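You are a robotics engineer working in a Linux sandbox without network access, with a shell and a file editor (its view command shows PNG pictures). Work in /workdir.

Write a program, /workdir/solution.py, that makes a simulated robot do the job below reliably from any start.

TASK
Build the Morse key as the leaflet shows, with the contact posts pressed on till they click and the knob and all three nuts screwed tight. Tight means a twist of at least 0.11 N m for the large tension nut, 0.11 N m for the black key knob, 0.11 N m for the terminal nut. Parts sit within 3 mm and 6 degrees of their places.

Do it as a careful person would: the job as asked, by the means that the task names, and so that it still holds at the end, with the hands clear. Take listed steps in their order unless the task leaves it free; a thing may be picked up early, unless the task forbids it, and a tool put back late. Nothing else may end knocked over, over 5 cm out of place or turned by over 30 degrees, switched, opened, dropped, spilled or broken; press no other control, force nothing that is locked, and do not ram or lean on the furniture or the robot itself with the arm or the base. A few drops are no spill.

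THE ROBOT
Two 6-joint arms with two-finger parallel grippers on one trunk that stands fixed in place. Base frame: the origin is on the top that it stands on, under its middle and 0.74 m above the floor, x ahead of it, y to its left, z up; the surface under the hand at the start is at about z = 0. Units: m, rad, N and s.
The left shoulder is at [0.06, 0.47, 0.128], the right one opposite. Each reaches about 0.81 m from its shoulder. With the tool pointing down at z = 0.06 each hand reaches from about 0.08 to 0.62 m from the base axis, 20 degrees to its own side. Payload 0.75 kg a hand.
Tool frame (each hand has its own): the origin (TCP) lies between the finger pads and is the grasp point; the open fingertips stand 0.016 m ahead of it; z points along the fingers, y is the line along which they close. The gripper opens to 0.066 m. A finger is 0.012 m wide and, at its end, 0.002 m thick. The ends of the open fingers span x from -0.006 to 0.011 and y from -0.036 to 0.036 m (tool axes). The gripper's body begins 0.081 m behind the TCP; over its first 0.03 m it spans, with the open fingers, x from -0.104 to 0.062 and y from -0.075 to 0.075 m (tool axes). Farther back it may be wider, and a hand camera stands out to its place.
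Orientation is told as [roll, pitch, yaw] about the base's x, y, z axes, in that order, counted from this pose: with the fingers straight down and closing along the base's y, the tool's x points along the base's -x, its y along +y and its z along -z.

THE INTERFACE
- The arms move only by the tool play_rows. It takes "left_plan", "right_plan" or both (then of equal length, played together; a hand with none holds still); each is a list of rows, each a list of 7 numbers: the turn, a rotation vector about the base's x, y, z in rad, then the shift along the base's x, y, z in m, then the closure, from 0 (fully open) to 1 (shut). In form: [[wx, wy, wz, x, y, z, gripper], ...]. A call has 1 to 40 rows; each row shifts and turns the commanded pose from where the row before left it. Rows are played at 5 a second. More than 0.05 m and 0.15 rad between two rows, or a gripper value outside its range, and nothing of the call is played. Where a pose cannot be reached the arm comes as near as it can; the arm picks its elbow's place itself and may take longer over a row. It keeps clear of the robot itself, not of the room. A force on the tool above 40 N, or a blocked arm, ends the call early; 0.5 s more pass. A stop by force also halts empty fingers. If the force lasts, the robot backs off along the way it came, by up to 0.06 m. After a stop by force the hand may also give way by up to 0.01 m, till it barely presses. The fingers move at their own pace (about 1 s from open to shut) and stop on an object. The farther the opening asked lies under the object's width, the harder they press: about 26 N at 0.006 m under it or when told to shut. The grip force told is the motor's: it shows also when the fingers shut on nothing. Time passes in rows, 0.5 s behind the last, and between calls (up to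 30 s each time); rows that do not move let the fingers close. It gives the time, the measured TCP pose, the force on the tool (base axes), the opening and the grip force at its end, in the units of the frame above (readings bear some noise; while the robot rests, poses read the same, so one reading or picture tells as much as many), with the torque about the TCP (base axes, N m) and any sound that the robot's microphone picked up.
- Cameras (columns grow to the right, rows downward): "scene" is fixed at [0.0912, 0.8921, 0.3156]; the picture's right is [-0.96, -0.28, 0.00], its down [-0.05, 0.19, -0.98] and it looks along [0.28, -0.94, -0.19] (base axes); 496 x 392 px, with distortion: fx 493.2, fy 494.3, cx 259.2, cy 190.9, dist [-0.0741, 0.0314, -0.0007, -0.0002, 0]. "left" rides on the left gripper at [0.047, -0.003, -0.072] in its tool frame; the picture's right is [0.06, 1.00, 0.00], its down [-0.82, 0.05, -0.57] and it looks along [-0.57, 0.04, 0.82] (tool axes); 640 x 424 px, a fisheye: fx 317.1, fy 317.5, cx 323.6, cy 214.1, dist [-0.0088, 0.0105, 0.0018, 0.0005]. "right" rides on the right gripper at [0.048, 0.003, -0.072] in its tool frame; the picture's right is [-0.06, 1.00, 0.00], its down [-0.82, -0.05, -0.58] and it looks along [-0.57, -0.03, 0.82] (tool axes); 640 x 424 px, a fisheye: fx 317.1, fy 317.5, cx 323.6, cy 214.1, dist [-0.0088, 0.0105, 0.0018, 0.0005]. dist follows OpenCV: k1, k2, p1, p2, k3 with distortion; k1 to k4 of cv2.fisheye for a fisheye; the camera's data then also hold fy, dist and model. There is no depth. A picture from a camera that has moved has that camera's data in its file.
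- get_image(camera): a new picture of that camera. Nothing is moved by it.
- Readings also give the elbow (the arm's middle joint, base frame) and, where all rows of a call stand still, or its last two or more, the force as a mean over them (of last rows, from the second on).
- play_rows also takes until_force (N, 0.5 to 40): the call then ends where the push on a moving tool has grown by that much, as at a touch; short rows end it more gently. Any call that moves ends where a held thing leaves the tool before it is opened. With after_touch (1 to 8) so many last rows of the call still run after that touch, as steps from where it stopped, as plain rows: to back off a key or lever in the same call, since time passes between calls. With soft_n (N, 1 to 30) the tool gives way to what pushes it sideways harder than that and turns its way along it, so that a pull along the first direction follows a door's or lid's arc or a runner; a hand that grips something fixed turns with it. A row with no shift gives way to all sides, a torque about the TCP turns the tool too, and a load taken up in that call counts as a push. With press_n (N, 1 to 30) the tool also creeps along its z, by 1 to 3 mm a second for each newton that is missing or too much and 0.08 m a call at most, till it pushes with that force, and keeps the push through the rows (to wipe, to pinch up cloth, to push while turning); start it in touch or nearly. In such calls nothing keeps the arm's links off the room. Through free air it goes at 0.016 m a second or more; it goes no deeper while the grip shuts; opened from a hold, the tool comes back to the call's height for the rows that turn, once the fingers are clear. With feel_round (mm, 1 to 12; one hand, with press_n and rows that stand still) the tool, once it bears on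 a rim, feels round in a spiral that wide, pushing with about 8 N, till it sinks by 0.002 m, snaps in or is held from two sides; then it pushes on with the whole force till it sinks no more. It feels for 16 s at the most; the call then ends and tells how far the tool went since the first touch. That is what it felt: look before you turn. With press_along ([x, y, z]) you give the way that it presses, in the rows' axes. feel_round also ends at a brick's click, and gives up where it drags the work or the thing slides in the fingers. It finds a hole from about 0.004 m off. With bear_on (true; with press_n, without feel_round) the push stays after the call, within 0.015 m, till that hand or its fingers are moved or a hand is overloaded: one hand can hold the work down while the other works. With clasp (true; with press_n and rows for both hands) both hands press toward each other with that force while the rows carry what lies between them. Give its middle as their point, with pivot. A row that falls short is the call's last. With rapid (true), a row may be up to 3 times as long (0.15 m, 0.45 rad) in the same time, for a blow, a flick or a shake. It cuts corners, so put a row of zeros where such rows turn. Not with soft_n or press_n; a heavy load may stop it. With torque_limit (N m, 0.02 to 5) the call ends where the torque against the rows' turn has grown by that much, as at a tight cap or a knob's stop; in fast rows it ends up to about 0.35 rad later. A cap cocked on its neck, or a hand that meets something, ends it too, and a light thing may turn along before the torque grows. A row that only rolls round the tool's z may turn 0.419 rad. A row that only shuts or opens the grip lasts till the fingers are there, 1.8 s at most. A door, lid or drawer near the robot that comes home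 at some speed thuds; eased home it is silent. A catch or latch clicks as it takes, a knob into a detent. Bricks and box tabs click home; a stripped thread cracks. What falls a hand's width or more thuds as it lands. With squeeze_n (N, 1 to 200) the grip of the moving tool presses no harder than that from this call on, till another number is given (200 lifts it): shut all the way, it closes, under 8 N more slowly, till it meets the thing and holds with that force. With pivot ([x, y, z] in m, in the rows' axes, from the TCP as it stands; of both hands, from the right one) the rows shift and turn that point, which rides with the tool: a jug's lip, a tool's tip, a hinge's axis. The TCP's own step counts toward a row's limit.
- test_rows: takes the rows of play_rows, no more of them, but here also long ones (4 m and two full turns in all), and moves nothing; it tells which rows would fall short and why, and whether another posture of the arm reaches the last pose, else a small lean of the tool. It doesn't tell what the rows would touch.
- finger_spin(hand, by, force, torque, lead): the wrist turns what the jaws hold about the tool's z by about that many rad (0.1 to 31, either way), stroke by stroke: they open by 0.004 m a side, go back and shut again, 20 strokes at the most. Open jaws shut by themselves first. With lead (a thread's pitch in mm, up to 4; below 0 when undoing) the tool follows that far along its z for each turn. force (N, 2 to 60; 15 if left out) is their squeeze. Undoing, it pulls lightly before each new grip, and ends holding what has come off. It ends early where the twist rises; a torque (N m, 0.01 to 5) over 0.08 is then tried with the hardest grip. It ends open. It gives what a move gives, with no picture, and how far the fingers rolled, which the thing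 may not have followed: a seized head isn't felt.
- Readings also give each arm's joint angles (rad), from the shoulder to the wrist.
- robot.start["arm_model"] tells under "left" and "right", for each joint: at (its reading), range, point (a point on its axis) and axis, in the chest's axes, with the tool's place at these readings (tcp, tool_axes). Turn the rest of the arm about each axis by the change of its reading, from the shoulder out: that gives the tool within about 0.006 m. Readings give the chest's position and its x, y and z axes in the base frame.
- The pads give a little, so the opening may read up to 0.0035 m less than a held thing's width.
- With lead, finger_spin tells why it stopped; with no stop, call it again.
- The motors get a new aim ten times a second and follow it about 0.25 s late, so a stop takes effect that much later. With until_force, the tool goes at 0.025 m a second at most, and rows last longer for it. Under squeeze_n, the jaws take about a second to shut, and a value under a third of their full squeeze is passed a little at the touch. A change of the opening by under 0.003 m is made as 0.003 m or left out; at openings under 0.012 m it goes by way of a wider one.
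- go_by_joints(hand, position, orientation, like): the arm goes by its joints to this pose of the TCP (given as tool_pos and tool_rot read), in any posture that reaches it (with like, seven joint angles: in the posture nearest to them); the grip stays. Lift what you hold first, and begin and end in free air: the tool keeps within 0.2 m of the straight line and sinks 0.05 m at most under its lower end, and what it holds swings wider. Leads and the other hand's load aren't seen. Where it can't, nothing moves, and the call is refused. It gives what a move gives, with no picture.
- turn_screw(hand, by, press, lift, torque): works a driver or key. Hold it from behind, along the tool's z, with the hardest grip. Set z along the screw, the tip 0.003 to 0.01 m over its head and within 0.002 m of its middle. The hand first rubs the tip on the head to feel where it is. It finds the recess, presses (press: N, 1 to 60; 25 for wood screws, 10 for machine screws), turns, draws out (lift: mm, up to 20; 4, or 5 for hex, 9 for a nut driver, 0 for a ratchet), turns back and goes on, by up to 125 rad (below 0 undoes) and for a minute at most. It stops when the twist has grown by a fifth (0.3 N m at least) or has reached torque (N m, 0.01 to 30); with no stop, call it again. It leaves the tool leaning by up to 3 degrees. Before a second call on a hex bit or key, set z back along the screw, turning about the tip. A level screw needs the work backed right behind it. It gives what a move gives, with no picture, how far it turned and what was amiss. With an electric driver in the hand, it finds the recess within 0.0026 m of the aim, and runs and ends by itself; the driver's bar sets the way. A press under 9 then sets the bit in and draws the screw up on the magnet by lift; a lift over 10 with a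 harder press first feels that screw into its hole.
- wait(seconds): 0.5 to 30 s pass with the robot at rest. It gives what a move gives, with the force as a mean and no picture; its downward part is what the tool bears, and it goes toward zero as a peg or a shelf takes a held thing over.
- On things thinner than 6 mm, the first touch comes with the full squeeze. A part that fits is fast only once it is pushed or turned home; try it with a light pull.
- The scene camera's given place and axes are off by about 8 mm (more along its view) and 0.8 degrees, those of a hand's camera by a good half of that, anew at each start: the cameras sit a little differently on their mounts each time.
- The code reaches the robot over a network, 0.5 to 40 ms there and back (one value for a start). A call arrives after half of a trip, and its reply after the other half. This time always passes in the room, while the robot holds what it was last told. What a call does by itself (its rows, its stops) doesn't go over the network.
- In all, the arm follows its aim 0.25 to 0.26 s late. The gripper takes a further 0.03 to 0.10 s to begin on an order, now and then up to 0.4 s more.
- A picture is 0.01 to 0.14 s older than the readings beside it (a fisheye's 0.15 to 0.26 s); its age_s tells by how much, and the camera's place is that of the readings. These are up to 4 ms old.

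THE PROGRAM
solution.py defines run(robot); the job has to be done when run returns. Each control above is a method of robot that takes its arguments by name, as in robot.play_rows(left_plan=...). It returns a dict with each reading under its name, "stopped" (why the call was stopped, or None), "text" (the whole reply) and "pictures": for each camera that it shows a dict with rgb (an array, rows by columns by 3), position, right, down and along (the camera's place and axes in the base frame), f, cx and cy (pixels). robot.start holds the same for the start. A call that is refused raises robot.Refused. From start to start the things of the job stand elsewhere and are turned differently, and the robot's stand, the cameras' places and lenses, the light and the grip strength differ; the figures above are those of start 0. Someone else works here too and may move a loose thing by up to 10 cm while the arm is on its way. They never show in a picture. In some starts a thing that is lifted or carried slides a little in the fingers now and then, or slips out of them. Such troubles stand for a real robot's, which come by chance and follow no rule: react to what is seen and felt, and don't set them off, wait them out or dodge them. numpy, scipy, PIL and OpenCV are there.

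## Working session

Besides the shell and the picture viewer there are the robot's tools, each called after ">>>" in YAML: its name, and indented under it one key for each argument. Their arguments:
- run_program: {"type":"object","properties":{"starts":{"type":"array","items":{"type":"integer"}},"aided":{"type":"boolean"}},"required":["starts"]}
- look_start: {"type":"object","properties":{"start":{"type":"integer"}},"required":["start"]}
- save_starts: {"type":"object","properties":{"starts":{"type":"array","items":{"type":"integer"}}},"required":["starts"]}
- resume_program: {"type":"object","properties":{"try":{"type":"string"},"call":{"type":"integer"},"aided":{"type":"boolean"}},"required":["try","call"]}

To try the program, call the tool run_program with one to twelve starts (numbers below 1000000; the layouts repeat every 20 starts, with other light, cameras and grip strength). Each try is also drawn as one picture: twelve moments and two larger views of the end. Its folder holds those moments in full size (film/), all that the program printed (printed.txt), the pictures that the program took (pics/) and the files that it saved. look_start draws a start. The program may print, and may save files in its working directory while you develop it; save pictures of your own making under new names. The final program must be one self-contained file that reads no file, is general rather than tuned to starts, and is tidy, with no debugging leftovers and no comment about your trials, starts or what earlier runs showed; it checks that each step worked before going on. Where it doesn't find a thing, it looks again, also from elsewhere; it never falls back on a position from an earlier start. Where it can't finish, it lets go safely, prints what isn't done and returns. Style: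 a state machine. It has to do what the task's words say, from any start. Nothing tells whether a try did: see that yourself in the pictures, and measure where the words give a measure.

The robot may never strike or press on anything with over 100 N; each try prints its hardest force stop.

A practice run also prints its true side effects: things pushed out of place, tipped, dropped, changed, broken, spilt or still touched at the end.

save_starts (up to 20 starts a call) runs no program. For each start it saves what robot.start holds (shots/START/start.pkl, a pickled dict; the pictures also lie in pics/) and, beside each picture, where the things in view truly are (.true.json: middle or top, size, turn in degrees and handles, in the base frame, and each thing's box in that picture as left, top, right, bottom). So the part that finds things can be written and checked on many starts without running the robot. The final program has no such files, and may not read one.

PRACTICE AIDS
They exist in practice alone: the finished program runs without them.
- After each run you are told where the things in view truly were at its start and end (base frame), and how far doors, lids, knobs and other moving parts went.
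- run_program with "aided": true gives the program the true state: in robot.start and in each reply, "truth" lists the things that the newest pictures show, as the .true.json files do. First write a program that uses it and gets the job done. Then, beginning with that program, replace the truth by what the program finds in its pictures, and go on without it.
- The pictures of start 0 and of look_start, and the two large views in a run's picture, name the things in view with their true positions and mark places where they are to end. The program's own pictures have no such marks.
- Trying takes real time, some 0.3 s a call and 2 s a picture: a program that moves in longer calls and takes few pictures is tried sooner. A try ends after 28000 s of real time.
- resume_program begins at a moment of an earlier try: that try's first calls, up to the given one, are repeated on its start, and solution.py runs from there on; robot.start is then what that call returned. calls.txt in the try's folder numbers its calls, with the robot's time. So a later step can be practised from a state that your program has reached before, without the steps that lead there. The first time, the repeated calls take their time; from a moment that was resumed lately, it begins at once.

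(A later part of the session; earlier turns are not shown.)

```bash
cd /workdir && cat src/e_kit.py && cat tmp/stub_knob.py && cat dev/harness.py
```

```text
# --------------------------------------------------------------------------
# The kit. Its frame lies on the table under the base's middle, x toward the terminals.
# --------------------------------------------------------------------------

BOARD_HALF = np.array([0.140, 0.300])
BOARD_TOP = 0.010
BASE_HALF = np.array([0.078, 0.052])
BASE_TOP = 0.0284
FRONT_PIN, REAR_PIN, ROD = (-42.3, 0), (50.5, 0), (-14.1, 0)
CRADLE_PINS = (14.1, -23.2), (14.1, 23.2)
LINE, EARTH = (58.5, -38.2), (58.5, 38.2)
LEVER_STUD, LEVER_HEEL, LEVER_HOLE, LEVER_AXLE = -62.3, -37.9, -6.6, 21.5


def pin(at, low, top):
    return lathe([(2.4, low), (2.4, top - 2), (1.1, top)], at + (0,), count=18)


def rectangle(x, y, z):
    return [(-x, -y, z), (x, -y, z), (x, y, z), (-x, y, z)]


def cradle_shape():
    solids = block(-10, 10, -30, 30, 0, 7)
    for y0, y1 in ((-15.1, -7.1), (7.1, 15.1)):
        solids += block(-10, 10, y0, y1, 7, 22.2)
        for (x0, x1), (a, b) in (((-10, -3.3), (-8.15, -5.5)), ((3.3, 10), (5.5, 8.15))):
            solids += block(x0, x1, y0, y1, 22.2, 30.75)
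            solids.append(Solid([(x0, y0, 30.75), (x1, y0, 30.75), (x1, y1, 30.75), (x0, y1, 30.75)],
                                [(a, y0, 33), (b, y0, 33), (b, y1, 33), (a, y1, 33)]))
    return Shape(solids, [rim(2.9, (0, y, 7)) for y in (-23.25, 23.25)])


def lever_shape():
    solids = block(-70, 70, -5.9, 5.9, 0, 9.8, 3) + pin((LEVER_STUD, 0), 9.8, 24)
    return Shape(solids + lathe([(2.4, -17), (2.4, 17)], (LEVER_AXLE, 0, 5), Y, 18), [rim(3.5, (LEVER_HOLE, 0, 9.8))])


def turned_shape(profile, lower_hole, upper_hole):
    holes = [rim(r, (0, 0, z), way) for r, z, way in ((lower_hole, 0, -Z), (upper_hole, profile[-1][1], Z)) if r]
    return Shape(lathe(profile), holes)


def nut_shape(radius):
    return turned_shape([(5.85, 0), (5.85, 4.1), (radius, 4.1), (radius, 13)], 3.2, 2.58)


BOARD = Shape(block(-139.7, 139.7, -299.5, 299.5, 1.0, 10, 6))
BASE = Shape([Solid(rectangle(76.95, 51, 10), rectangle(78.2, 52.2, 25.6), 3),
              Solid(rectangle(78.2, 52.2, 25.6), rectangle(75.5, 49.5, 28.3), 3)])
BASE_FACE = Shape(block(-73, 73, -47, 47, 28, 28.4, 5))
FITTINGS = Shape(pin(FRONT_PIN, 33.9, 36) + pin(REAR_PIN, 33.9, 36) + pin(ROD, 61, 75.3)
                 + [s for at in CRADLE_PINS for s in pin(at, 36.9, 39)]
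                 + [s for at in (LINE, EARTH)
                    for s in pin(at, 37.9, 50.8) + lathe([(7.95, 28.5), (7.95, 29.25)], at + (0,))])
MARKINGS = Shape(block(37, 45.5, -49, -27, 28, 28.5) + block(37, 45.5, 25, 51, 28, 28.5) + pin(ROD, 28.4, 61)
                 + [s for at in (FRONT_PIN, REAR_PIN, LINE, EARTH) + CRADLE_PINS for s in pin(at, 28.4, 38)])
FIXTURES = Shape(block(-45, 45, 290, 298, 10, 24) + block(-45, 45, -298, -290, 10, 24)
                 + block(42, 48, -196, -156, 10, 18) + block(-48, -42, -196, -156, 10, 18)
                 + lathe([(9, 10), (9, 18)], (60, -240, 0)))
LABEL = Shape(block(-135, -124.5, 223.5, 293.5, 10, 10.2))
LEAFLET = Shape([Solid([(0, -210, 0), (60, -210, 0), (60, 210, 0), (0, 210, 0)],
                       [(125, -210, 265), (127, -210, 265), (127, 210, 265), (125, 210, 265)], 8)])
TRUNK = Shape([Solid(circle(80, 0 * Z, count=12), circle(80, 600 * Z, count=12), 20)])
SHOULDER = Shape([Solid(circle(105, 0 * Z, count=12), circle(105, 300 * Z, count=12), 20)])
GREY, BRASS, RED_PAINT, GREEN_PAINT, BROWN = range(5)


class Kind:
    """A kind of part; its frame lies in its underside, z up as it is fitted.

    It is gripped across y, where it is so wide, at one of the heights (the best comes first; all in mm).
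    Its tone is its blueness and brightness against the board's; it may rest upright, on its side, head down or tilted.
    """

    def __init__(self, name, shape, paint, width, heights, most_lean=18,
                 round_=True, two_way=False, tone=None, rests=()):
        self.name, self.shape, self.paint, self.tone = name, shape, paint, tone
        self.width, self.heights, self.most_lean = width * MM, np.array(heights) * MM, most_lean * DEG
        self.round, self.two_way, self.rests = round_, two_way, (0, 90) + (180,) * (not two_way) + rests
        self.height = shape.corners[:, 2].max()
        self.radius = np.hypot(*shape.corners[:, :2].T).max()
        self.middle = Z * (self.height / 2 if round_ else self.heights[0])
        self.points = shape.edges[::max(1, len(shape.edges) // 90), 0]
        self.end_for_end = pose(Z * self.height, about(0, math.pi))


COLLAR = turned_shape([(7.45, 0), (7.45, 9.8)], 2.7, 2.7)
POST = Kind("contact post", turned_shape([(7.05, 0), (7.05, 17), (3, 20)], 3.2, 0), GREY, 14, (10, 12.5, 8),
            most_lean=9, tone=(0.16, 0.15), rests=(143,))
SPRING = Kind("coil spring", turned_shape([(5.77, 0), (5.77, 20)], 4.3, 4.3), GREY, 12, (11, 14, 8),
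              two_way=True, tone=(0.13, -0.2))
CRADLE = Kind("brass bearing cradle", cradle_shape(), BRASS, 30, (19, 22), round_=False)
RED = Kind("red collar", COLLAR, RED_PAINT, 15, (5.8, 7.3), two_way=True)
GREEN = Kind("green collar", COLLAR, GREEN_PAINT, 15, (5.8, 7.3), two_way=True)
NUT = Kind("terminal nut", nut_shape(8.35), GREY, 16.7, (8.6, 10.3, 6.2), tone=(0.16, 0.15))
LEVER = Kind("brass key lever", lever_shape(), BRASS, 12, (6, 8), round_=False)
PLATE = Kind("brown finger plate", turned_shape([(20, 0), (20, 4.3)], 2.85, 2.85), BROWN, 40, (2, 4.7), two_way=True)
BUSH = Kind("white bush", turned_shape([(8.05, 0), (8.05, 7.8)], 2.65, 2.65), GREY, 16, (5.4, 6.6),
            two_way=True, tone=(0.09, 0.3))
KNOB = Kind("black key knob",
            turned_shape([(7.1, 0), (7.1, 11), (13.75, 13.8), (13.75, 22.8), (9.9, 26.7), (1, 28.3)], 3, 0),
            GREY, 27.5, (18.5, 20.5), tone=(0.17, -0.7), rests=(64,))
TENSION_NUT = Kind("large tension nut", nut_shape(10.78), BRASS, 21.5, (8.6, 10.3, 6.2))
LEVER_WITH_PLATE = Kind("lever with plate",
                        Shape(LEVER.shape.solids + lathe([(20, 9.8), (20, 14.1)], (LEVER_STUD, 0, 0))),
                        BRASS, 12, (6,), round_=False)


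class Step:
    """A part's place on the base, the tip of what it goes over, and its thread's length (all in mm)."""

    def __init__(self, kind, at, level, tip, thread=0.0):
        self.kind, self.with_lever = kind, kind in (LEVER, PLATE, KNOB)
        self.place = pose(np.array(at + (level,)) * MM)
        self.rise, self.thread = (tip - level) * MM, thread * MM


LEVER_STEP, KEY_STUD = Step(LEVER, (-7.4, 0), 48.3, 75.3), (-7.4 + LEVER_STUD, 0)
STEPS = [Step(POST, FRONT_PIN, 28.4, 36), Step(POST, REAR_PIN, 28.4, 36),
         Step(SPRING, ROD, 28.4, 75.3), Step(CRADLE, (14.1, 0), 28.4, 39),
         Step(RED, LINE, 30, 50.8), Step(GREEN, EARTH, 30, 50.8),
         Step(NUT, LINE, 40, 50.8, 4.8), Step(NUT, EARTH, 40, 50.8, 4.8),
         LEVER_STEP, Step(PLATE, KEY_STUD, 58.1, 72.3), Step(BUSH, ROD, 58, 75.3),
         Step(TENSION_NUT, ROD, 66, 75.3, 4.8), Step(KNOB, KEY_STUD, 62.5, 72.3, 4.8)]
import sys; sys.path.insert(0,'/workdir/dev'); sys.path.insert(0,'/workdir/tmp')
from harness import *
import harness
from play2 import rel
def run(robot):
    lib.WELL_CENTRED=0.0; box={}
    g=Job.check
    def check(job):
        box['R']=job.robot; lib.WELL_CENTRED=0.0 if job.nudges<2 else 1.3*MM; return g(job)
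    Job.check=check
    def aside(r,b,B):
        R=box['R']
        try: o=' '.join('%s %s'%(k,f(x)) for k,x in rel(R.truth).items() if k in('knob','plate','lever'))
        except Exception as e: o='?'
        R.say('   ASIDE seen %.1f'%(apply(B.lever_play,np.r_[KEY_STUD,0]*MM)[1]*1e3),o)
    hook(Bench,'lever_aside',aside)
    main(robot,order=[0,1,2,3,8,9,10,11,12],stop=9,minutes=70)
"""Runs the real state machine with a trace, a call log and checkpoints."""
import sys,os,re,time,pickle,traceback,shutil,glob
os.environ.setdefault('OPENBLAS_NUM_THREADS','1')
import lib
from lib import *
cv2.setNumThreads(1)
U=np.r_[[1/DEG]*3,[1000]*3]
def f(x,n=1): return '['+' '.join('%.*f'%(n,v) for v in np.ravel(x))+']'
def short(k): return {'large tension nut':'tnut','red collar':'red','green collar':'green'}.get(k.name,k.name.split()[-1])
def lie(k,T): return '%s t%.0f d%.0f'%(f(apply(T,Z*k.height/2)*1e3),angle_between(T[:3,2],Z)/DEG,math.degrees(math.atan2(*(T[1::-1,2] if k.round else T[1::-1,0]))))
def describe(m):
    if m.hand is None: return 'NONE'
    G=m.part@m.hold; D=m.goal@m.hold; ln=lambda T:math.degrees(math.atan2(-T[2,0],-T[2,2]))
    return '%s%s %.1f(%d,%d>%d%s)'%(m.hand.side[0].upper(),['fit','stand','lay'][m.purpose],m.cost,math.degrees(math.asin(G[2,1])),ln(G),ln(D),('n' if m.gap==NARROW else '')+('E' if abs(m.hold[2,1])>.7 else ''))+('' if m.purpose==FIT else '@%d,%d'%tuple(m.goal[:2,3]*1e3))
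KINDS=[POST,SPRING,CRADLE,RED,GREEN,NUT,LEVER,PLATE,BUSH,KNOB,TENSION_NUT]
CONST={k:v for k,v in vars(lib).items() if isinstance(v,(Kind,Shape))}; CONST.update({'step%d'%k:s for k,s in enumerate(STEPS)})
class Saver(pickle.Pickler):
    def persistent_id(s,o):
        if isinstance(o,Terrain): return 'terrain'
        if isinstance(o,Tap): return 'robot'
        if isinstance(o,(Kind,Shape,Step)): return next((k for k,v in CONST.items() if v is o),None)
class OldMove:
    def __new__(c,*a): return Move(*(a if len(a)==8 else a[:4]+(None,)+a[4:]))
class Loader(pickle.Unpickler):
    def find_class(s,m,n): return OldMove if n=='Move' else super().find_class(m,n)
def restore(fn,robot=None):
    class L(Loader):
        def persistent_load(s,k): return robot if k=='robot' else CONST.get(k)
    job,extra=L(open(fn,'rb')).load(); job.bench.furnish(); reorder(extra['order']); return job,extra
ALL=list(STEPS)
def reorder(order): STEPS[:]=[ALL[k] for k in (order or [])+[k for k in range(13) if k not in (order or [])]]
class Tap:
    def __init__(s,robot):
        s._r=robot; s.start=robot.start; s.Refused=robot.Refused; s.count=0; s.file=open('log.pkl','wb'); s.out=open('trace.txt','w'); s.clock=0; s.kit=None; s.truth=[]; s.job=None
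        s._add('start',{},robot.start,0)
    def say(s,*a): print(*a,file=s.out,flush=True)
    def _add(s,name,kw,r,dt):
        q=dict(r,pictures={c:{a:b for a,b in p.items() if a!='rgb'} for c,p in r['pictures'].items()})
        pickle.dump(dict(name=name,kw=kw,r=q,dt=dt,n=s.count),s.file); s.file.flush(); s.clock=r.get('clock',s.clock); s.last=r
        for t in r.get('truth',[]):
            if 'board' in t['name'] and s.kit is None: s.kit=np.array([*t['centre'][:2],0])
        if r['pictures']: s.truth=r.get('truth',[])
        odd=[l for l in r['text'].split('\n') if l and not re.match(r'(clock|left_|right_|chest|left joints|right joints|taken|stops so far|head pan)',l)]
        if odd and name!='start': s.say('   !!%d'%s.count,' | '.join(odd)[:300])
    def true(s,k,p):
        c=[t for t in s.truth if t['name']==k.name]
        if not c or s.kit is None: return 'true ?'
        t=min(c,key=lambda t:norm(np.array(t['centre'])-s.kit-p)); return 'true %s t%d y%d'%(f((np.array(t['centre'])-s.kit)*1e3,0),t['tilt'],t['yaw'])
    def __getattr__(s,name):
        g=getattr(s._r,name)
        def call(**kw):
            t=time.time(); s.count+=1; r=g(**kw); s._add(name,kw,r,time.time()-t); return r
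        return call
def hook(owner,name,after,before=None):
    g=getattr(owner,name)
    def h(*a,**k):
        b=before(*a,**k) if before else None; r=g(*a,**k); after(r,b,*a,**k); return r
    setattr(owner,name,h)
def instrument(R):
    say=R.say
    def reg(r,b,v,*a):
        if R.job.state not in(State.SURVEY,) or not r: say('   #%d reg'%R.count,r,f(step_between(b[0],v.camera)*U),'base',f(v.hand.calibration.numbers[3:6]*(1e3,1e3,1/DEG)))
    hook(lib,'register',reg,lambda v,*a:(v.hand.calibration.tool(v.hand,v.q)@v.hand.mount,))
    hook(lib,'confirm',lambda r,b,v,k,T:say('   confirm %.2f'%r[0],lie(k,r[1]),'by',f((r[1]-T)[:3,3]*1e3),R.true(k,T[:3,3])))
    hook(Hand,'fit_held',lambda r,b,h,v,k,T:say('   held %.2f'%r[0],f(step_between(T@pose(k.middle),r[1]@pose(k.middle))*U),'gap %.1f'%(h.gap*1e3),lie(k,h.tool@r[1]),R.true(k,h.tool[:3,3])))
    hook(Hand,'settle',lambda r,b,h,G,p,**k:say('   settle',R.count-b,f(step_between(G@pose(p),h.tool@pose(p))*U)),lambda *a,**k:R.count)
    hook(Hand,'lower',lambda r,b,h,G,*a,**k:say('   lower',R.count-b,f(step_between(G,h.tool)*U),'F',R.last.get(h.side+'_ft_force'),'click' if h.clicked else ''),lambda *a,**k:R.count)
    hook(Hand,'grip',lambda r,b,h,g:g==0 and say('   grip %.1f'%(h.gap*1e3),R.last[h.side+'_grasp_force']))
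    def rolled(r,b,h,by):
        if h.closure==1: say('   roll %.2f tw %.2f gap %.1f'%(by,h.twist,h.gap*1e3),f((h.tool[:3,3]-b)*1e3),'at %.2f lag %.0f'%((R.job.turned+by)/6.283,h.slack[5]*1e3))
    hook(Hand,'roll',rolled,lambda h,by:h.tool[:3,3])
    for nm in ('push','stir'): hook(Hand,nm,lambda r,b,h,s,nm=nm:say('    '+nm,s,f((h.tool[:3,3]-b)*1e3),'F',R.last.get(h.side+'_ft_force')),lambda h,*s:h.tool[:3,3])
    hook(Hand,'dip',lambda r,b,h,G,*a,**k:say('   dip',R.count-b,f(step_between(G,h.tool)*U),'F',R.last.get(h.side+'_ft_force')),lambda *a,**k:R.count)
    hook(Planner,'plan',lambda r,*a:say('   plan',describe(r))); hook(Planner,'plan_on',lambda r,*a:say('   plan_on',describe(r)))
    hook(lib,'travel',lambda r,b,h,G,*a:r or say('   travel short',h.side,f(step_between(G,h.tool)*U)))
    def fits(s): return ' '.join('%s %.2f'%(short(k),v[0]) for k,v in sorted(s.fits.items(),key=lambda kv:-kv[1][0]))
    hook(Bench,'review',lambda r,b,B,s,*a:say('   review',r,fits(s),*([lie(s.kind,s.pose),R.true(s.kind,s.centre)] if r else [])))
    hook(Bench,'take_stock',lambda r,b,B,*a:say('   stock',len(B.clutter),'; '.join('%s %.2f %s'%(short(s.kind),s.fits[s.kind][0],f(s.centre[:2]*1e3,0)) for s in B.spots)))
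    def fitted(r,b,V,k,T,spread,*a):
        if spread is ON_THREAD: say('   fit %s %.2f'%(short(k),r[2]),f(step_between(T,r[0])*U),R.true(k,T[:3,3]))
    hook(Job,'sight',lambda r,b,j,a:say('   sight %.2f'%r[0],f(step_between(j.on_pin(),r[1])*U),lie(j.kind,r[1]),R.true(j.kind,r[1][:3,3])))
    hook(Bench,'follow_lever',lambda r,b,B,*a:say('   lever',f(step_between(LEVER_STEP.place,B.lever_play@LEVER_STEP.place)*U),R.true(LEVER,0*Z)))
    hook(lib,'fit_part',fitted)
    def oops(j,e):
        say('   !!EXC',traceback.format_exc()[-900:]); print('EXC',repr(e))
        if isinstance(e,(NameError,)): open('/workdir/tmp/halt','w')
    hook(Job,'mishap',lambda *a:None,oops)
def main(robot,order=None,stop=99,minutes=110,resume=None,until=None):
    R=Tap(robot); t0=time.time(); os.makedirs('ck',exist_ok=True); shutil.copytree('/workdir/src','src',dirs_exist_ok=True)
    if resume:
        job,extra=restore(resume,R); R.kit,R.count,order=extra['kit'],extra['count'],extra['order']
    reorder(order)
    if not resume: job=Job(R)
    R.job=job; instrument(R); why='end'
    try:
        while job.state is not State.END:
            if job.done>=stop or time.time()-t0>60*minutes or os.path.exists('/workdir/tmp/halt') or (until and until(job)): why='halt'; break
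            if not job.overviews: Saver(open('ck/%04d_%s.pkl'%(R.count,job.state.name),'wb')).dump((job,dict(kit=R.kit,count=R.count,order=order)))
            if job.state is not State.CHOOSE: R.say('%s %s call %d sim %.0f real %.0f cpu %.0f'%(job.state.name,short(job.kind) if job.done<13 else '',R.count,R.clock,time.time()-t0,time.process_time()))
            n=job.setbacks; job.advance()
            if job.setbacks>n: R.say('   SETBACK',job.trouble)
    except Exception as e:
        why=traceback.format_exc()[-900:]
        if isinstance(e,(NameError,)): open('/workdir/tmp/halt','w')
    import resource
    line='%s done %d %s sim %.0f real %.0f cpu %.0f mem %d'%(why,job.done,job.state.name,R.clock,time.time()-t0,time.process_time(),resource.getrusage(0).ru_maxrss/1024); R.say(line); print(line)
def number(): return int(os.getcwd().split('start')[-1])
def checkpoint(robot,run):
    """the checkpoint of this run at the moment that is resumed"""
    rows=[l.split() for l in open('/workdir/runs/%s/calls.txt'%run)]; ns=[int(r[0]) for r in rows if abs(float(r[1])-robot.start['clock'])<0.06]
    fs=[x for x in sorted(glob.glob('/workdir/runs/%s/ck/*.pkl'%run),key=os.path.getmtime) if int(os.path.basename(x)[:4]) in ns]
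    return fs[-1]
```

```bash
cd /workdir && ls runs | tail -30; for d in runs/038_*; do echo == $d; grep -n -E "ASIDE|CENTRE" $d/trace.txt | head -20; done
```

```text
036_start55
036_start56
036_start59
036_start60
036_start67
036_start70
037_start125
037_start126
037_start127
037_start128
037_start129
037_start130
037_start131
037_start132
037_start133
037_start134
037_start135
037_start136
038_start137
038_start138
038_start139
038_start140
038_start141
038_start142
038_start143
038_start144
038_start145
038_start146
038_start147
038_start152
== runs/038_start137
481:   ASIDE seen 2.8 knob [0.7 1.8] plate [0.7 2.8] lever [0.4 1.2]
482:CENTRE knob call 645 sim 885 real 2452 cpu 110
490:   ASIDE seen 2.6 knob [-0.2 2.7] plate [-0.2 2.7] lever [-0.6 0.8]
492:CENTRE knob call 660 sim 904 real 2478 cpu 110
500:   ASIDE seen 2.4 knob [-0.3 1.7] plate [-0.2 2.7] lever [-0.6 0.8]
502:CENTRE knob call 669 sim 913 real 2494 cpu 110
510:   ASIDE seen 1.9 knob [-0.3 1.7] plate [-0.2 2.7] lever [-0.6 0.8]
== runs/038_start138
493:   ASIDE seen 1.5 knob [-0.3 1.8] plate [-0.3 1.8] lever [-0.5 0.7]
494:CENTRE knob call 635 sim 934 real 2672 cpu 152
502:   ASIDE seen 1.8 knob [0.4 0.8] plate [0.4 1.8] lever [0.2 0.6]
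504:CENTRE knob call 646 sim 946 real 2692 cpu 152
512:   ASIDE seen 1.1 knob [0.7 1.4] plate [0.7 1.4] lever [0.5 1.1]
== runs/038_start139
518:   ASIDE seen 0.1 knob [0.7 -0.5] plate [-0.3 0.5] lever [0.4 -0.4]
519:CENTRE knob call 661 sim 998 real 2750 cpu 146
527:   ASIDE seen 0.0 knob [0.7 0.5] plate [-0.3 0.5] lever [0.4 -0.4]
529:CENTRE knob call 676 sim 1012 real 2772 cpu 146
537:   ASIDE seen -0.5 knob [0.7 0.5] plate [-0.3 0.5] lever [0.4 -0.4]
== runs/038_start140
454:   ASIDE seen 2.7 knob [-0.3 2.7] plate [-0.3 2.7] lever [-0.6 0.9]
455:CENTRE knob call 578 sim 836 real 2338 cpu 86
463:   ASIDE seen 2.7 knob [-0.3 1.7] plate [-0.3 1.7] lever [-0.6 0.9]
465:CENTRE knob call 593 sim 855 real 2371 cpu 87
473:   ASIDE seen 2.5 knob [-0.3 2.8] plate [-0.3 1.8] lever [-0.6 1.2]
475:CENTRE knob call 608 sim 870 real 2398 cpu 87
483:   ASIDE seen 2.3 knob [-0.3 2.4] plate [-0.3 2.4] lever [-0.6 0.7]
== runs/038_start141
515:   ASIDE seen 1.5 knob [-0.2 2.0] plate [-0.2 2.0] lever [-0.5 1.0]
516:CENTRE knob call 669 sim 950 real 2662 cpu 114
524:   ASIDE seen 1.6 knob [-0.2 2.0] plate [-0.3 1.0] lever [-0.5 1.0]
526:CENTRE knob call 684 sim 966 real 2687 cpu 114
534:   ASIDE seen 1.4 knob [-0.3 1.0] plate [-0.3 1.0] lever [-0.6 0.5]
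536:CENTRE knob call 695 sim 979 real 2709 cpu 115
544:   ASIDE seen 0.7 knob [-0.3 1.8] plate [-0.3 1.8] lever [-0.5 0.8]
== runs/038_start142
476:   ASIDE seen -0.4 knob [0.7 -0.7] plate [0.7 -0.7] lever [0.4 -0.9]
477:CENTRE knob call 632 sim 880 real 2475 cpu 78
485:   ASIDE seen -0.3 knob [0.7 -0.7] plate [0.7 -0.7] lever [0.4 -0.9]
487:CENTRE knob call 643 sim 892 real 2494 cpu 78
495:   ASIDE seen -0.4 knob [0.7 -0.7] plate [0.7 -0.7] lever [0.4 -0.9]
== runs/038_start143
469:   ASIDE seen 1.3 knob [-0.3 2.1] plate [-0.3 2.1] lever [-0.6 0.3]
470:CENTRE knob call 611 sim 852 real 2447 cpu 96
478:   ASIDE seen 2.1 knob [0.7 1.7] plate [0.7 1.7] lever [0.4 0.8]
480:CENTRE knob call 626 sim 868 real 2474 cpu 97
488:   ASIDE seen 1.5 knob [-0.3 1.3] plate [0.7 1.3] lever [-0.6 1.1]
490:CENTRE knob call 641 sim 884 real 2497 cpu 97
498:   ASIDE seen 0.9 knob [-0.2 2.0] plate [-0.2 2.0] lever [-0.5 1.0]
== runs/038_start144
489:   ASIDE seen 0.5 knob [-1.3 1.0] plate [-0.3 1.0] lever [-1.6 -0.4]
490:CENTRE knob call 638 sim 923 real 2527 cpu 82
498:   ASIDE seen 0.2 knob [-1.3 1.0] plate [-0.3 1.0] lever [-1.6 -0.4]
500:CENTRE knob call 653 sim 940 real 2551 cpu 83
508:   ASIDE seen -0.0 knob [-1.0 1.0] plate [-0.1 -0.0] lever [-1.3 -0.5]
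== runs/038_start145
507:   ASIDE seen 0.2 knob [-0.3 -0.0] plate [-0.3 1.0] lever [-0.6 -0.5]
508:CENTRE knob call 655 sim 898 real 2610 cpu 98
516:   ASIDE seen 0.7 knob [-0.3 -0.0] plate [-0.3 1.0] lever [-0.6 -0.5]
518:CENTRE knob call 670 sim 914 real 2634 cpu 99
526:   ASIDE seen 0.4 knob [-0.3 -0.0] plate [-0.3 -0.0] lever [-0.6 -0.5]
== runs/038_start146
494:   ASIDE seen -1.6 knob [-0.3 -1.0] plate [-0.3 -1.0] lever [-0.6 -1.0]
495:CENTRE knob call 631 sim 908 real 2604 cpu 107
503:   ASIDE seen -1.2 knob [-0.3 -1.0] plate [-0.3 -1.0] lever [-0.6 -1.0]
505:CENTRE knob call 643 sim 922 real 2625 cpu 107
513:   ASIDE seen -1.4 knob [-0.3 -1.0] plate [-0.3 -1.0] lever [-0.6 -1.0]
515:CENTRE knob call 652 sim 932 real 2645 cpu 108
523:   ASIDE seen -1.9 knob [-0.3 -1.0] plate [-0.3 -1.0] lever [-0.6 -1.0]
== runs/038_start147
454:   ASIDE seen 0.9 knob [-0.3 0.5] plate [-0.3 0.5] lever [-0.6 -0.6]
455:CENTRE knob call 592 sim 825 real 2339 cpu 99
463:   ASIDE seen 0.7 knob [-0.3 0.5] plate [-0.3 0.5] lever [-0.6 -0.6]
465:CENTRE knob call 601 sim 839 real 2364 cpu 99
473:   ASIDE seen 0.8 knob [-0.3 0.5] plate [-0.3 0.5] lever [-0.6 -0.6]
== runs/038_start152
585:   ASIDE seen -0.7 knob [-0.3 -1.0] plate [0.7 -1.0] lever [-0.5 -1.0]
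586:CENTRE knob call 736 sim 1126 real 2847 cpu 125
594:   ASIDE seen -0.6 knob [-0.3 -1.0] plate [0.7 -1.0] lever [-0.5 -1.0]
596:CENTRE knob call 745 sim 1141 real 2870 cpu 126
604:   ASIDE seen -1.1 knob [-0.3 -0.0] plate [0.7 -1.0] lever [-0.5 -1.0]
```

```bash
cd /workdir && sed -n 440,512p runs/038_start137/trace.txt | cut -c1-200; echo; sed -n 425,485p runs/038_start140/trace.txt | cut -c1-200; cat tmp/play2.py
```

```text
   roll 0.41 tw 0.06 gap 26.5 [0.3 -0.2 0.9] at 5.02 lag 10
   roll 0.41 tw 0.05 gap 26.5 [-0.4 -0.9 0.0] at 5.08 lag 9
   roll 0.41 tw 0.05 gap 26.5 [-0.6 -0.2 -1.0] at 5.15 lag 8
   roll 0.41 tw 0.04 gap 26.5 [0.0 0.0 -0.1] at 5.21 lag 12
   roll 0.41 tw 0.04 gap 26.5 [0.1 -0.1 0.0] at 5.28 lag 11
   roll 0.41 tw 0.02 gap 26.5 [0.1 -0.0 0.0] at 5.34 lag 9
SCREW knob call 602 sim 844 real 2347 cpu 109
   #605 reg True [0.0 -0.1 0.0 -0.1 0.0 0.0] base [-1.9 0.2 -0.3]
   lever [-0.0 0.3 -0.8 -1.1 0.6 -0.1] true [-10 0 60] t0 y-91
   fit knob 0.71 [-0.1 -0.1 -0.0 0.5 -0.1 0.1] true [-72 2 77] t0 y51
   settle 2 [0.9 -0.8 0.1 0.5 -0.5 0.7]
   grip 26.5 31.0
   roll 0.41 tw 0.06 gap 26.5 [-0.0 0.0 0.2] at 5.41 lag 10
   roll 0.41 tw 0.06 gap 26.5 [-0.1 -0.0 -0.0] at 5.47 lag 10
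   roll 0.41 tw 0.07 gap 26.5 [-0.1 0.1 0.0] at 5.54 lag 13
   roll 0.41 tw -0.01 gap 26.5 [-0.0 0.0 0.1] at 5.60 lag 11
   roll 0.41 tw 0.03 gap 26.5 [-0.0 0.1 -0.1] at 5.67 lag 10
   roll 0.41 tw 0.04 gap 26.5 [0.0 0.2 0.0] at 5.73 lag 11
   roll 0.41 tw 0.04 gap 26.5 [0.0 0.1 0.0] at 5.80 lag 13
   roll 0.41 tw 0.05 gap 26.5 [-0.0 0.1 -0.1] at 5.86 lag 10
   roll 0.41 tw 0.08 gap 26.5 [0.1 0.1 0.0] at 5.93 lag 11
   roll 0.41 tw 0.03 gap 26.5 [0.1 0.0 -0.0] at 5.99 lag 6
   roll 0.41 tw 0.14 gap 26.5 [0.1 -0.1 -0.0] at 6.06 lag 17
TIGHTEN knob call 621 sim 864 real 2411 cpu 109
   #623 reg True [0.1 0.1 0.1 -0.2 0.8 0.1] base [-2.7 0.7 -0.2]
   lever [-0.4 0.0 -1.9 -0.1 0.3 0.0] true [-10 0 60] t0 y-91
   fit knob 0.74 [0.2 -0.1 -0.0 -0.2 -0.3 0.1] true [-72 2 77] t0 y153
   settle 7 [0.6 -0.3 0.1 -0.1 0.7 -1.2]
   grip 26.5 31.2
   roll 0.41 tw 0.33 gap 26.5 [0.4 1.1 -0.1] at 6.12 lag 21
TIGHTEN knob call 634 sim 875 real 2431 cpu 109
   #636 reg True [0.1 0.0 0.1 0.1 0.6 -0.0] base [-2.6 1.7 -0.1]
   lever [-0.1 0.0 -1.7 -0.1 0.9 0.0] true [-10 1 60] t0 y-92
   fit knob 0.78 [-0.3 -0.2 0.0 -0.2 -0.3 0.1] true [-72 2 77] t0 y131
   settle 2 [0.7 -0.2 -0.0 -0.5 -0.4 0.6]
   grip 26.2 30.9
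   roll 0.41 tw 0.49 gap 26.2 [0.4 1.0 0.1] at 6.18 lag 40
CHECK knob call 643 sim 883 real 2449 cpu 110
   #645 reg True [0.0 -0.0 -0.1 0.0 -0.1 0.4] base [-2.2 1.6 -0.2]
   lever [0.1 0.1 -1.5 -0.1 1.0 0.0] true [-10 1 60] t0 y-92
   sight 0.74 [-0.6 -0.6 -0.1 0.2 -0.3 1.0] [-71.8 4.2 77.8] t1 d140 true [-72 2 77] t0 y110
   ASIDE seen 2.8 knob [0.7 1.8] plate [0.7 2.8] lever [0.4 1.2]
CENTRE knob call 645 sim 885 real 2452 cpu 110
   #647 reg True [-0.0 -0.2 -0.1 0.4 0.2 -0.3] base [-1.7 1.0 -0.3]
   settle 7 [0.1 -0.1 0.1 -0.2 -1.2 0.5]
   grip 26.2 31.2
CHECK knob call 658 sim 902 real 2474 cpu 110
   #660 reg True [-0.1 0.1 -0.1 -0.1 -0.1 0.3] base [-1.2 -0.9 0.6]
   lever [-0.0 0.1 -1.4 -0.5 1.1 -0.1] true [-11 -1 60] t0 y-91
   sight 0.70 [0.2 -0.0 -0.2 -0.5 -0.1 0.5] [-71.8 0.8 77.2] t0 d-67 true [-73 0 76] t0 y111
   ASIDE seen 2.6 knob [-0.2 2.7] plate [-0.2 2.7] lever [-0.6 0.8]
   SETBACK the black key knob stays off its place
CENTRE knob call 660 sim 904 real 2478 cpu 110
   #662 reg True [-0.1 -0.1 0.0 0.4 -0.4 -0.0] base [-1.5 -0.9 0.6]
   settle 1 [-0.1 -0.0 -0.0 -0.2 -0.2 -0.5]
   grip 26.5 31.2
CHECK knob call 667 sim 911 real 2490 cpu 110
   #669 reg True [0.1 -0.0 -0.2 0.1 -0.1 -0.0] base [-1.2 -1.4 0.5]
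   lever [0.2 0.1 -1.1 -0.3 1.0 0.0] true [-11 -1 60] t0 y-90
   sight 0.74 [0.1 0.1 -0.1 -0.5 -0.2 0.5] [-71.6 0.1 77.3] t0 d-45 true [-73 -1 77] t0 y111
   ASIDE seen 2.4 knob [-0.3 1.7] plate [-0.2 2.7] lever [-0.6 0.8]
   SETBACK the black key knob stays off its place
CENTRE knob call 669 sim 913 real 2494 cpu 110
   #671 reg True [-0.1 -0.0 0.1 0.3 0.0 0.2] base [-1.4 -1.2 0.5]
   settle 2 [0.0 0.1 -0.0 0.2 0.0 1.4]
   grip 26.5 30.5
CHECK knob call 677 sim 921 real 2507 cpu 111
   #679 reg True [0.2 -0.1 0.1 0.2 0.2 0.0] base [-1.7 -0.3 0.8]
   lever [-0.1 0.2 -1.1 -0.6 0.8 -0.0] true [-11 -1 60] t0 y-90
   sight 0.68 [0.5 0.6 0.2 -0.0 -0.0 1.0] [-71.8 0.6 77.8] t1 d-24 true [-73 -1 77] t0 y111
   ASIDE seen 1.9 knob [-0.3 1.7] plate [-0.2 2.7] lever [-0.6 0.8]
halt done 9 CHOOSE sim 924 real 2513 cpu 111 mem 211

SCREW knob call 537 sim 796 real 2231 cpu 85
   #540 reg True [0.0 -0.0 -0.0 0.2 -0.2 -0.1] base [0.0 -0.1 -0.7]
   lever [0.1 0.3 -1.1 -0.9 0.6 -0.1] true [-9 2 60] t0 y-92
   fit knob 0.69 [0.0 -0.5 -0.0 0.3 0.2 0.1] true [-71 4 77] t0 y-97
   settle 7 [-0.6 -0.2 -0.1 -0.5 0.9 0.7]
   grip 26.5 31.5
   roll 0.41 tw 0.02 gap 26.5 [0.4 0.1 -0.3] at 5.40 lag 11
   roll 0.41 tw 0.07 gap 26.5 [0.4 0.1 0.0] at 5.46 lag 12
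   roll 0.41 tw 0.07 gap 26.5 [0.2 0.0 0.2] at 5.53 lag 16
   roll 0.41 tw 0.04 gap 26.5 [0.2 -0.3 -0.0] at 5.59 lag 9
   roll 0.41 tw -0.01 gap 26.5 [0.1 -0.7 -0.2] at 5.66 lag 13
   roll 0.41 tw 0.03 gap 26.5 [-0.4 -0.3 0.1] at 5.72 lag 11
   roll 0.41 tw 0.03 gap 26.5 [-0.8 -0.3 0.0] at 5.79 lag 14
   roll 0.41 tw 0.03 gap 26.5 [-0.4 -0.0 0.0] at 5.85 lag 13
   roll 0.41 tw -0.01 gap 26.5 [-0.4 0.3 0.1] at 5.92 lag 9
   roll 0.41 tw 0.01 gap 26.5 [-0.3 0.1 -0.1] at 5.98 lag 14
   roll 0.41 tw 0.08 gap 26.5 [-0.2 0.3 -0.3] at 6.05 lag 14
   roll 0.41 tw 0.24 gap 26.5 [-0.1 0.4 0.0] at 6.11 lag 24
TIGHTEN knob call 562 sim 821 real 2308 cpu 86
   #564 reg True [0.1 -0.0 0.3 0.1 0.8 0.3] base [-0.4 1.0 -0.5]
   lever [-0.1 -0.0 -1.4 -0.0 1.1 0.0] true [-9 2 60] t0 y-92
   fit knob 0.68 [-0.1 -0.0 0.0 -0.4 -0.0 0.2] true [-71 4 77] t0 y-18
   settle 7 [-1.4 0.2 0.1 0.3 0.1 -0.9]
   grip 26.5 31.8
   roll 0.41 tw 0.38 gap 26.5 [0.1 0.9 -0.0] at 6.18 lag 20
CHECK knob call 576 sim 834 real 2333 cpu 86
   #578 reg True [0.1 -0.1 -0.1 -0.3 0.5 0.3] base [-0.5 1.7 -0.8]
   lever [0.2 -0.1 -1.3 -0.1 1.2 0.0] true [-9 2 60] t0 y-92
   sight 0.70 [-0.2 0.1 -0.1 -0.0 0.1 0.8] [-70.3 5.3 77.4] t0 d41 true [-71 5 76] t0 y-36
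   ASIDE seen 2.7 knob [-0.3 2.7] plate [-0.3 2.7] lever [-0.6 0.9]
CENTRE knob call 578 sim 836 real 2338 cpu 86
   #580 reg True [-0.1 -0.1 -0.1 -0.1 -0.1 -0.3] base [-0.1 1.1 -0.9]
   settle 7 [-0.9 -0.6 0.2 -0.5 0.5 1.0]
   grip 26.5 32.2
CHECK knob call 591 sim 853 real 2366 cpu 86
   #593 reg True [0.0 -0.0 -0.0 -1.1 -0.4 0.7] base [0.4 0.9 -0.8]
   lever [0.1 -0.0 -1.6 -0.4 0.8 -0.0] true [-9 2 60] t0 y-92
   sight 0.59 [0.2 -0.8 -0.1 -0.4 0.2 0.4] [-70.2 4.5 77.0] t1 d-161 true [-71 4 76] t0 y-36
   ASIDE seen 2.7 knob [-0.3 1.7] plate [-0.3 1.7] lever [-0.6 0.9]
   SETBACK the black key knob stays off its place
CENTRE knob call 593 sim 855 real 2371 cpu 87
   #595 reg True [-0.1 -0.0 0.0 0.9 0.5 0.0] base [0.3 0.9 -0.8]
   settle 7 [0.4 0.9 -0.1 -0.2 0.4 -0.1]
   grip 26.5 31.5
CHECK knob call 606 sim 868 real 2393 cpu 87
   #608 reg True [0.1 -0.1 -0.1 0.5 0.4 -0.0] base [0.6 0.9 -0.6]
   lever [0.1 0.0 -1.7 -0.3 0.5 0.0] true [-9 2 60] t0 y-92
   sight 0.70 [-0.4 -1.0 0.2 -0.1 -0.3 0.2] [-69.6 3.9 76.9] t1 d162 true [-71 4 76] t0 y-35
   ASIDE seen 2.5 knob [-0.3 2.8] plate [-0.3 1.8] lever [-0.6 1.2]
   SETBACK the black key knob stays off its place
CENTRE knob call 608 sim 870 real 2398 cpu 87
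   #610 reg True [-0.1 -0.0 -0.0 0.4 -0.0 0.1] base [0.4 0.9 -0.6]
   settle 3 [-0.6 -0.1 0.1 -0.4 0.4 -0.2]
   grip 26.5 32.1
CHECK knob call 617 sim 880 real 2416 cpu 87
   #619 reg True [-0.0 -0.0 0.1 0.3 -0.0 0.5] base [-0.2 0.5 -0.2]
   lever [-0.1 0.3 -1.3 -0.7 1.0 -0.0] true [-9 1 60] t0 y-92
   sight 0.66 [0.6 -0.1 0.1 0.2 0.1 0.9] [-70.2 3.0 77.8] t1 d-73 true [-71 3 76] t0 y-35
   ASIDE seen 2.3 knob [-0.3 2.4] plate [-0.3 2.4] lever [-0.6 0.7]
halt done 9 CHOOSE sim 884 real 2423 cpu 88 mem 211
import sys; sys.path.insert(0,'/workdir/dev')
from calls import *
NOM={'contact post':[FRONT_PIN,REAR_PIN],'terminal nut':[LINE,EARTH],'large tension nut':[ROD],'morse key base':[(0,0)],'red collar':[LINE],'green collar':[EARTH]}
def rel(truth):
    b=[t for t in truth if t['name']=='morse key base'][0]; B=flat_pose((*b['centre'][:2],(b['yaw']+90)*DEG)); A=[];y=[]
    for t in truth:
        if t['name'] in NOM:
            p=apply(inverse(B),np.array(t['centre']))[:2]*1e3; n=np.array(min(NOM[t['name']],key=lambda n:norm(p-n)),float)
            if norm(p-n)<4: A+=[[1,0,-n[1]],[0,1,n[0]]]; y+=list(p-n)
    A.append([0,0,60]); y.append(0)
    x=np.linalg.lstsq(np.array(A),np.array(y),rcond=None)[0]; B=B@flat_pose((x[0]*MM,x[1]*MM,x[2]))
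    out={}
    for k,n in ((KNOB,KEY_STUD),(PLATE,KEY_STUD),(LEVER,(-7.4,0)),(CRADLE,(14.1,0)),(SPRING,ROD),(BUSH,ROD)):
        for t in truth:
            if t['name']==k.name: out[short(k)]=apply(inverse(B),np.array(t['centre']))[:2]*1e3-n
    return out
if __name__=='__main__':
  for d in sorted(glob.glob('runs/024*')+glob.glob('runs/027*')):
    run=d.split('/')[1]; L=log(run); P=pics(L,0,99999); tr=open(d+'/trace.txt').read()
    if 'done 13' not in tr: continue
    v=np.array(re.findall(r'   lever \[(.*?)\]',tr)[-1].split(),float); o=rel(L[P[-1]]['r']['truth'])
    print(run,'seen [%.1f %.1f]'%(v[3],v[4]-62.3*np.radians(v[2])),' '.join('%s %s'%(k,f(x)) for k,x in o.items()))
  print(L[P[-1]]['r']['truth'][0])
```

```bash
cd /workdir && cat src/d_arm.py; sed -n 1,70p src/j_plan.py
```

```text
# --------------------------------------------------------------------------
# An arm's kinematics
# --------------------------------------------------------------------------

MOVING_JOINTS = [0, 1, 3, 4, 5, 6]
TOOL_IN_WRIST = np.array([[0, 0, 1.0], [0, 1, 0], [-1, 0, 0]])
ELBOW_OFFSET = math.atan2(0.05955, 0.3)
LEAST_BEND = 0.25
STIFFNESS = np.array([300, 300, 300, 60, 80, 60])
LOWEST_ANGLES = np.array([-2.0, -0.7, 0.49, -2.4, 0.35, -2.9])
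HIGHEST_ANGLES = np.array([2.0, 1.17, 2.75, 2.4, 2.02, 2.9])


class Arm:
    """Waist, shoulder, elbow and a spherical wrist; the left arm's angles are mirrored onto the right's."""

    def __init__(self, start, side):
        model = start["arm_model"][side]
        points = np.array(model["point"])
        mirror = math.copysign(1, model["axis"][0][2])
        self.signs = np.array([mirror, 1, 1, mirror, 1, mirror])
        self.shoulder = points[1] + start["chest position"]
        self.upper = norm(points[3] - points[1])
        self.fore = norm(points[5] - points[3])
        self.hand = norm(model["tcp"] - points[5])

    def angles(self, reading):
        return np.array(reading)[MOVING_JOINTS] * self.signs

    def forward(self, q):
        """The tool's pose, and its turn and shift per radian of each joint."""
        waist = about(2, q[0])
        elbow = self.shoulder + self.upper * (waist @ about(1, q[1] + ELBOW_OFFSET))[:, 2]
        forearm = waist @ about(1, q[1] + q[2] - math.pi / 2)
        wrist = elbow + self.fore * forearm[:, 0]
        rolled = forearm @ about(0, q[3])
        hand = rolled @ about(1, q[4]) @ about(0, q[5])
        tcp = wrist + self.hand * hand[:, 0]
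        axes = np.array([Z, waist[:, 1], waist[:, 1], forearm[:, 0], rolled[:, 1], hand[:, 0]])
        places = np.array([self.shoulder, self.shoulder, elbow, wrist, wrist, wrist])
        return pose(tcp, hand @ TOOL_IN_WRIST), np.vstack([axes.T, np.cross(axes, tcp - places).T])

    def backward(self, T):
        """The joint angles, elbow up, for one tool pose or many; what is out of reach is drawn nearer."""
        way = T[..., :3, 3] - self.hand * T[..., :3, 2] - self.shoulder
        level = np.hypot(way[..., 0], way[..., 1])
        span = np.clip(np.hypot(level, way[..., 2]), 0.05, (self.upper + self.fore) * math.cos(LEAST_BEND / 2))
        waist, rise = np.arctan2(way[..., 1], way[..., 0]), np.arctan2(way[..., 2], level)
        upper = rise + np.arccos((self.upper ** 2 + span ** 2 - self.fore ** 2) / (2 * self.upper * span))
        fore = rise - np.arccos((self.fore ** 2 + span ** 2 - self.upper ** 2) / (2 * self.fore * span))
        W = np.swapaxes(about(2, waist) @ about(1, -fore), -1, -2) @ T[..., :3, :3] @ TOOL_IN_WRIST.T
        return np.stack([waist, math.pi / 2 - upper - ELBOW_OFFSET, upper - fore + ELBOW_OFFSET,
                         np.arctan2(W[..., 1, 0], -W[..., 2, 0]), np.arccos(np.clip(W[..., 0, 0], -1, 1)),
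                         np.arctan2(W[..., 0, 1], W[..., 0, 2])], -1)

    def loads(self, q):
        """The weight's torque on shoulder and elbow."""
        elbow = 3.65 * np.sin(q[..., 1] + q[..., 2])
        return np.stack([elbow + 6.5 * np.sin(q[..., 1] + ELBOW_OFFSET), elbow], -1)

    def sag(self, q):
        """How far each joint's aim has to lie from where the joint is to rest."""
        return -np.array([0, 3.3e-3 * self.loads(q)[0], 5e-3, 0, 1.5e-3, 0])

    def play(self, q):
        """How far each joint's aim runs ahead before friction lets the joint follow."""
        return np.array([3.5, 10 + 1.3 * self.loads(q)[0], 7.5, 3, 5.5, 3.5]) * 1e-3
# --------------------------------------------------------------------------
# Planning: how to take a part, and whether it can go straight to its place
# --------------------------------------------------------------------------

FIT, STAND, LAY = range(3)
ONE_MORE_PASS = 7.0
ROOMY, WIDE, NARROW = 0.016, 0.011, 0.007


def spins(count, axis=2):
    return pose(R=about(axis, np.arange(count) * 2 * math.pi / count))


def hold_at(point, lean, yaw=0.0, depth=3.5):
    """The tool's pose in a part's frame, with the pads round a point of it and the tips so far (mm) past it."""
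    return pose(point, tool_axes(yaw, lean)) @ pose(-np.array([1.5 + 1.7 * abs(math.sin(lean)), 0, 16 - depth]) * MM)


def holds(kind):
    """All ways to hold a part, with their leans, widths and costs; a short, stiff one may also be taken by its ends."""
    found = []
    along = [(x * MM, yaw) for x in (-3, -8, 2, -14, 7) for yaw in (0, math.pi)] if kind is LEVER else [(0, 0)]
    for lean in np.r_[np.arange(-180, 180, 6), -3, 3] * DEG:
        for (x, yaw), (rank, height) in itertools.product(along, enumerate(kind.heights)):
            for depth, extra in [(3.5, 0), (1.5, 2)][:1 + int(abs(math.sin(lean)) > 0.5)]:
                cost = 0.6 * rank + extra + (x / 0.01) ** 2 + min(1, (lean / (12 * DEG)) ** 2)
                found.append((hold_at((x, 0, height), lean, yaw, depth), lean, kind.width, cost))
    if kind in (POST, RED, GREEN, NUT, BUSH, TENSION_NUT):
        for yaw, (depth, extra) in itertools.product((-math.pi / 2, math.pi / 2), [(3.5, 4), (2, 6)]):
            hold = pose(kind.middle, about(1, -math.pi / 2)) @ hold_at(0 * X, 0, yaw, depth)
            found.append((hold, math.pi / 2, kind.height, extra))
    return [np.array(column) for column in zip(*found)]


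def same_poses(kind, T):
    """The poses that put a part's shape just where T does."""
    if not kind.round:
        return T @ spins(1 if kind is LEVER else 2)
    if abs(T[2, 2]) < 0.99:
        T = T @ pose(R=about(2, math.atan2(T[2, 1], T[2, 0])))
    poses = T @ spins(36)
    return np.concatenate([poses, poses @ kind.end_for_end]) if kind.two_way else poses


Move = collections.namedtuple("Move", "cost hand part hold width gap goal purpose")
NO_MOVE = Move(np.inf, *[None] * 7)


class Planner:
    """Chooses one pass for a part: onto its seat, or to a free spot, standing or lying, to be taken again."""

    def __init__(self, hands, terrain, kind, seat, rise):
        self.hands, self.terrain, self.kind, self.rise = hands, terrain, kind, rise
        self.holds, self.leans, self.widths, self.hold_costs = holds(kind)
        self.seat_turns, self.choices = same_poses(kind, np.eye(4))[:36], None
        self.seats = seat @ self.seat_turns
        upright, barred = np.abs(self.leans) <= kind.most_lean + 1e-6, np.full(len(self.seats), np.inf)
        self.seat_costs = {hand: np.array([self.seat_cost(hand, hold) if fit else barred
                                           for hold, fit in zip(self.holds, upright)]) for hand in hands}

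    def cost(self, hand, tools, opening, bias=0.0, most=400):
        """What speaks against each tool pose; only the most promising are tried for room."""
        cost = np.where(tools[..., 2, 2] < -0.5, bias + np.square(tools[..., 2, 1] / 0.25), np.inf)
        hopeful = np.isfinite(cost) & (np.abs(tools[..., 2, 1]) < 0.63)
        cost[~hopeful] = np.inf
        cost[hopeful] += hand.strain(tools[hopeful])
        flat = cost.reshape(-1)
        order = np.argsort(flat)[:np.isfinite(flat).sum()]
        flat[order[most:]] = np.inf
        for some in np.array_split(order[:most], 1 + min(most, len(order)) // 400):
```

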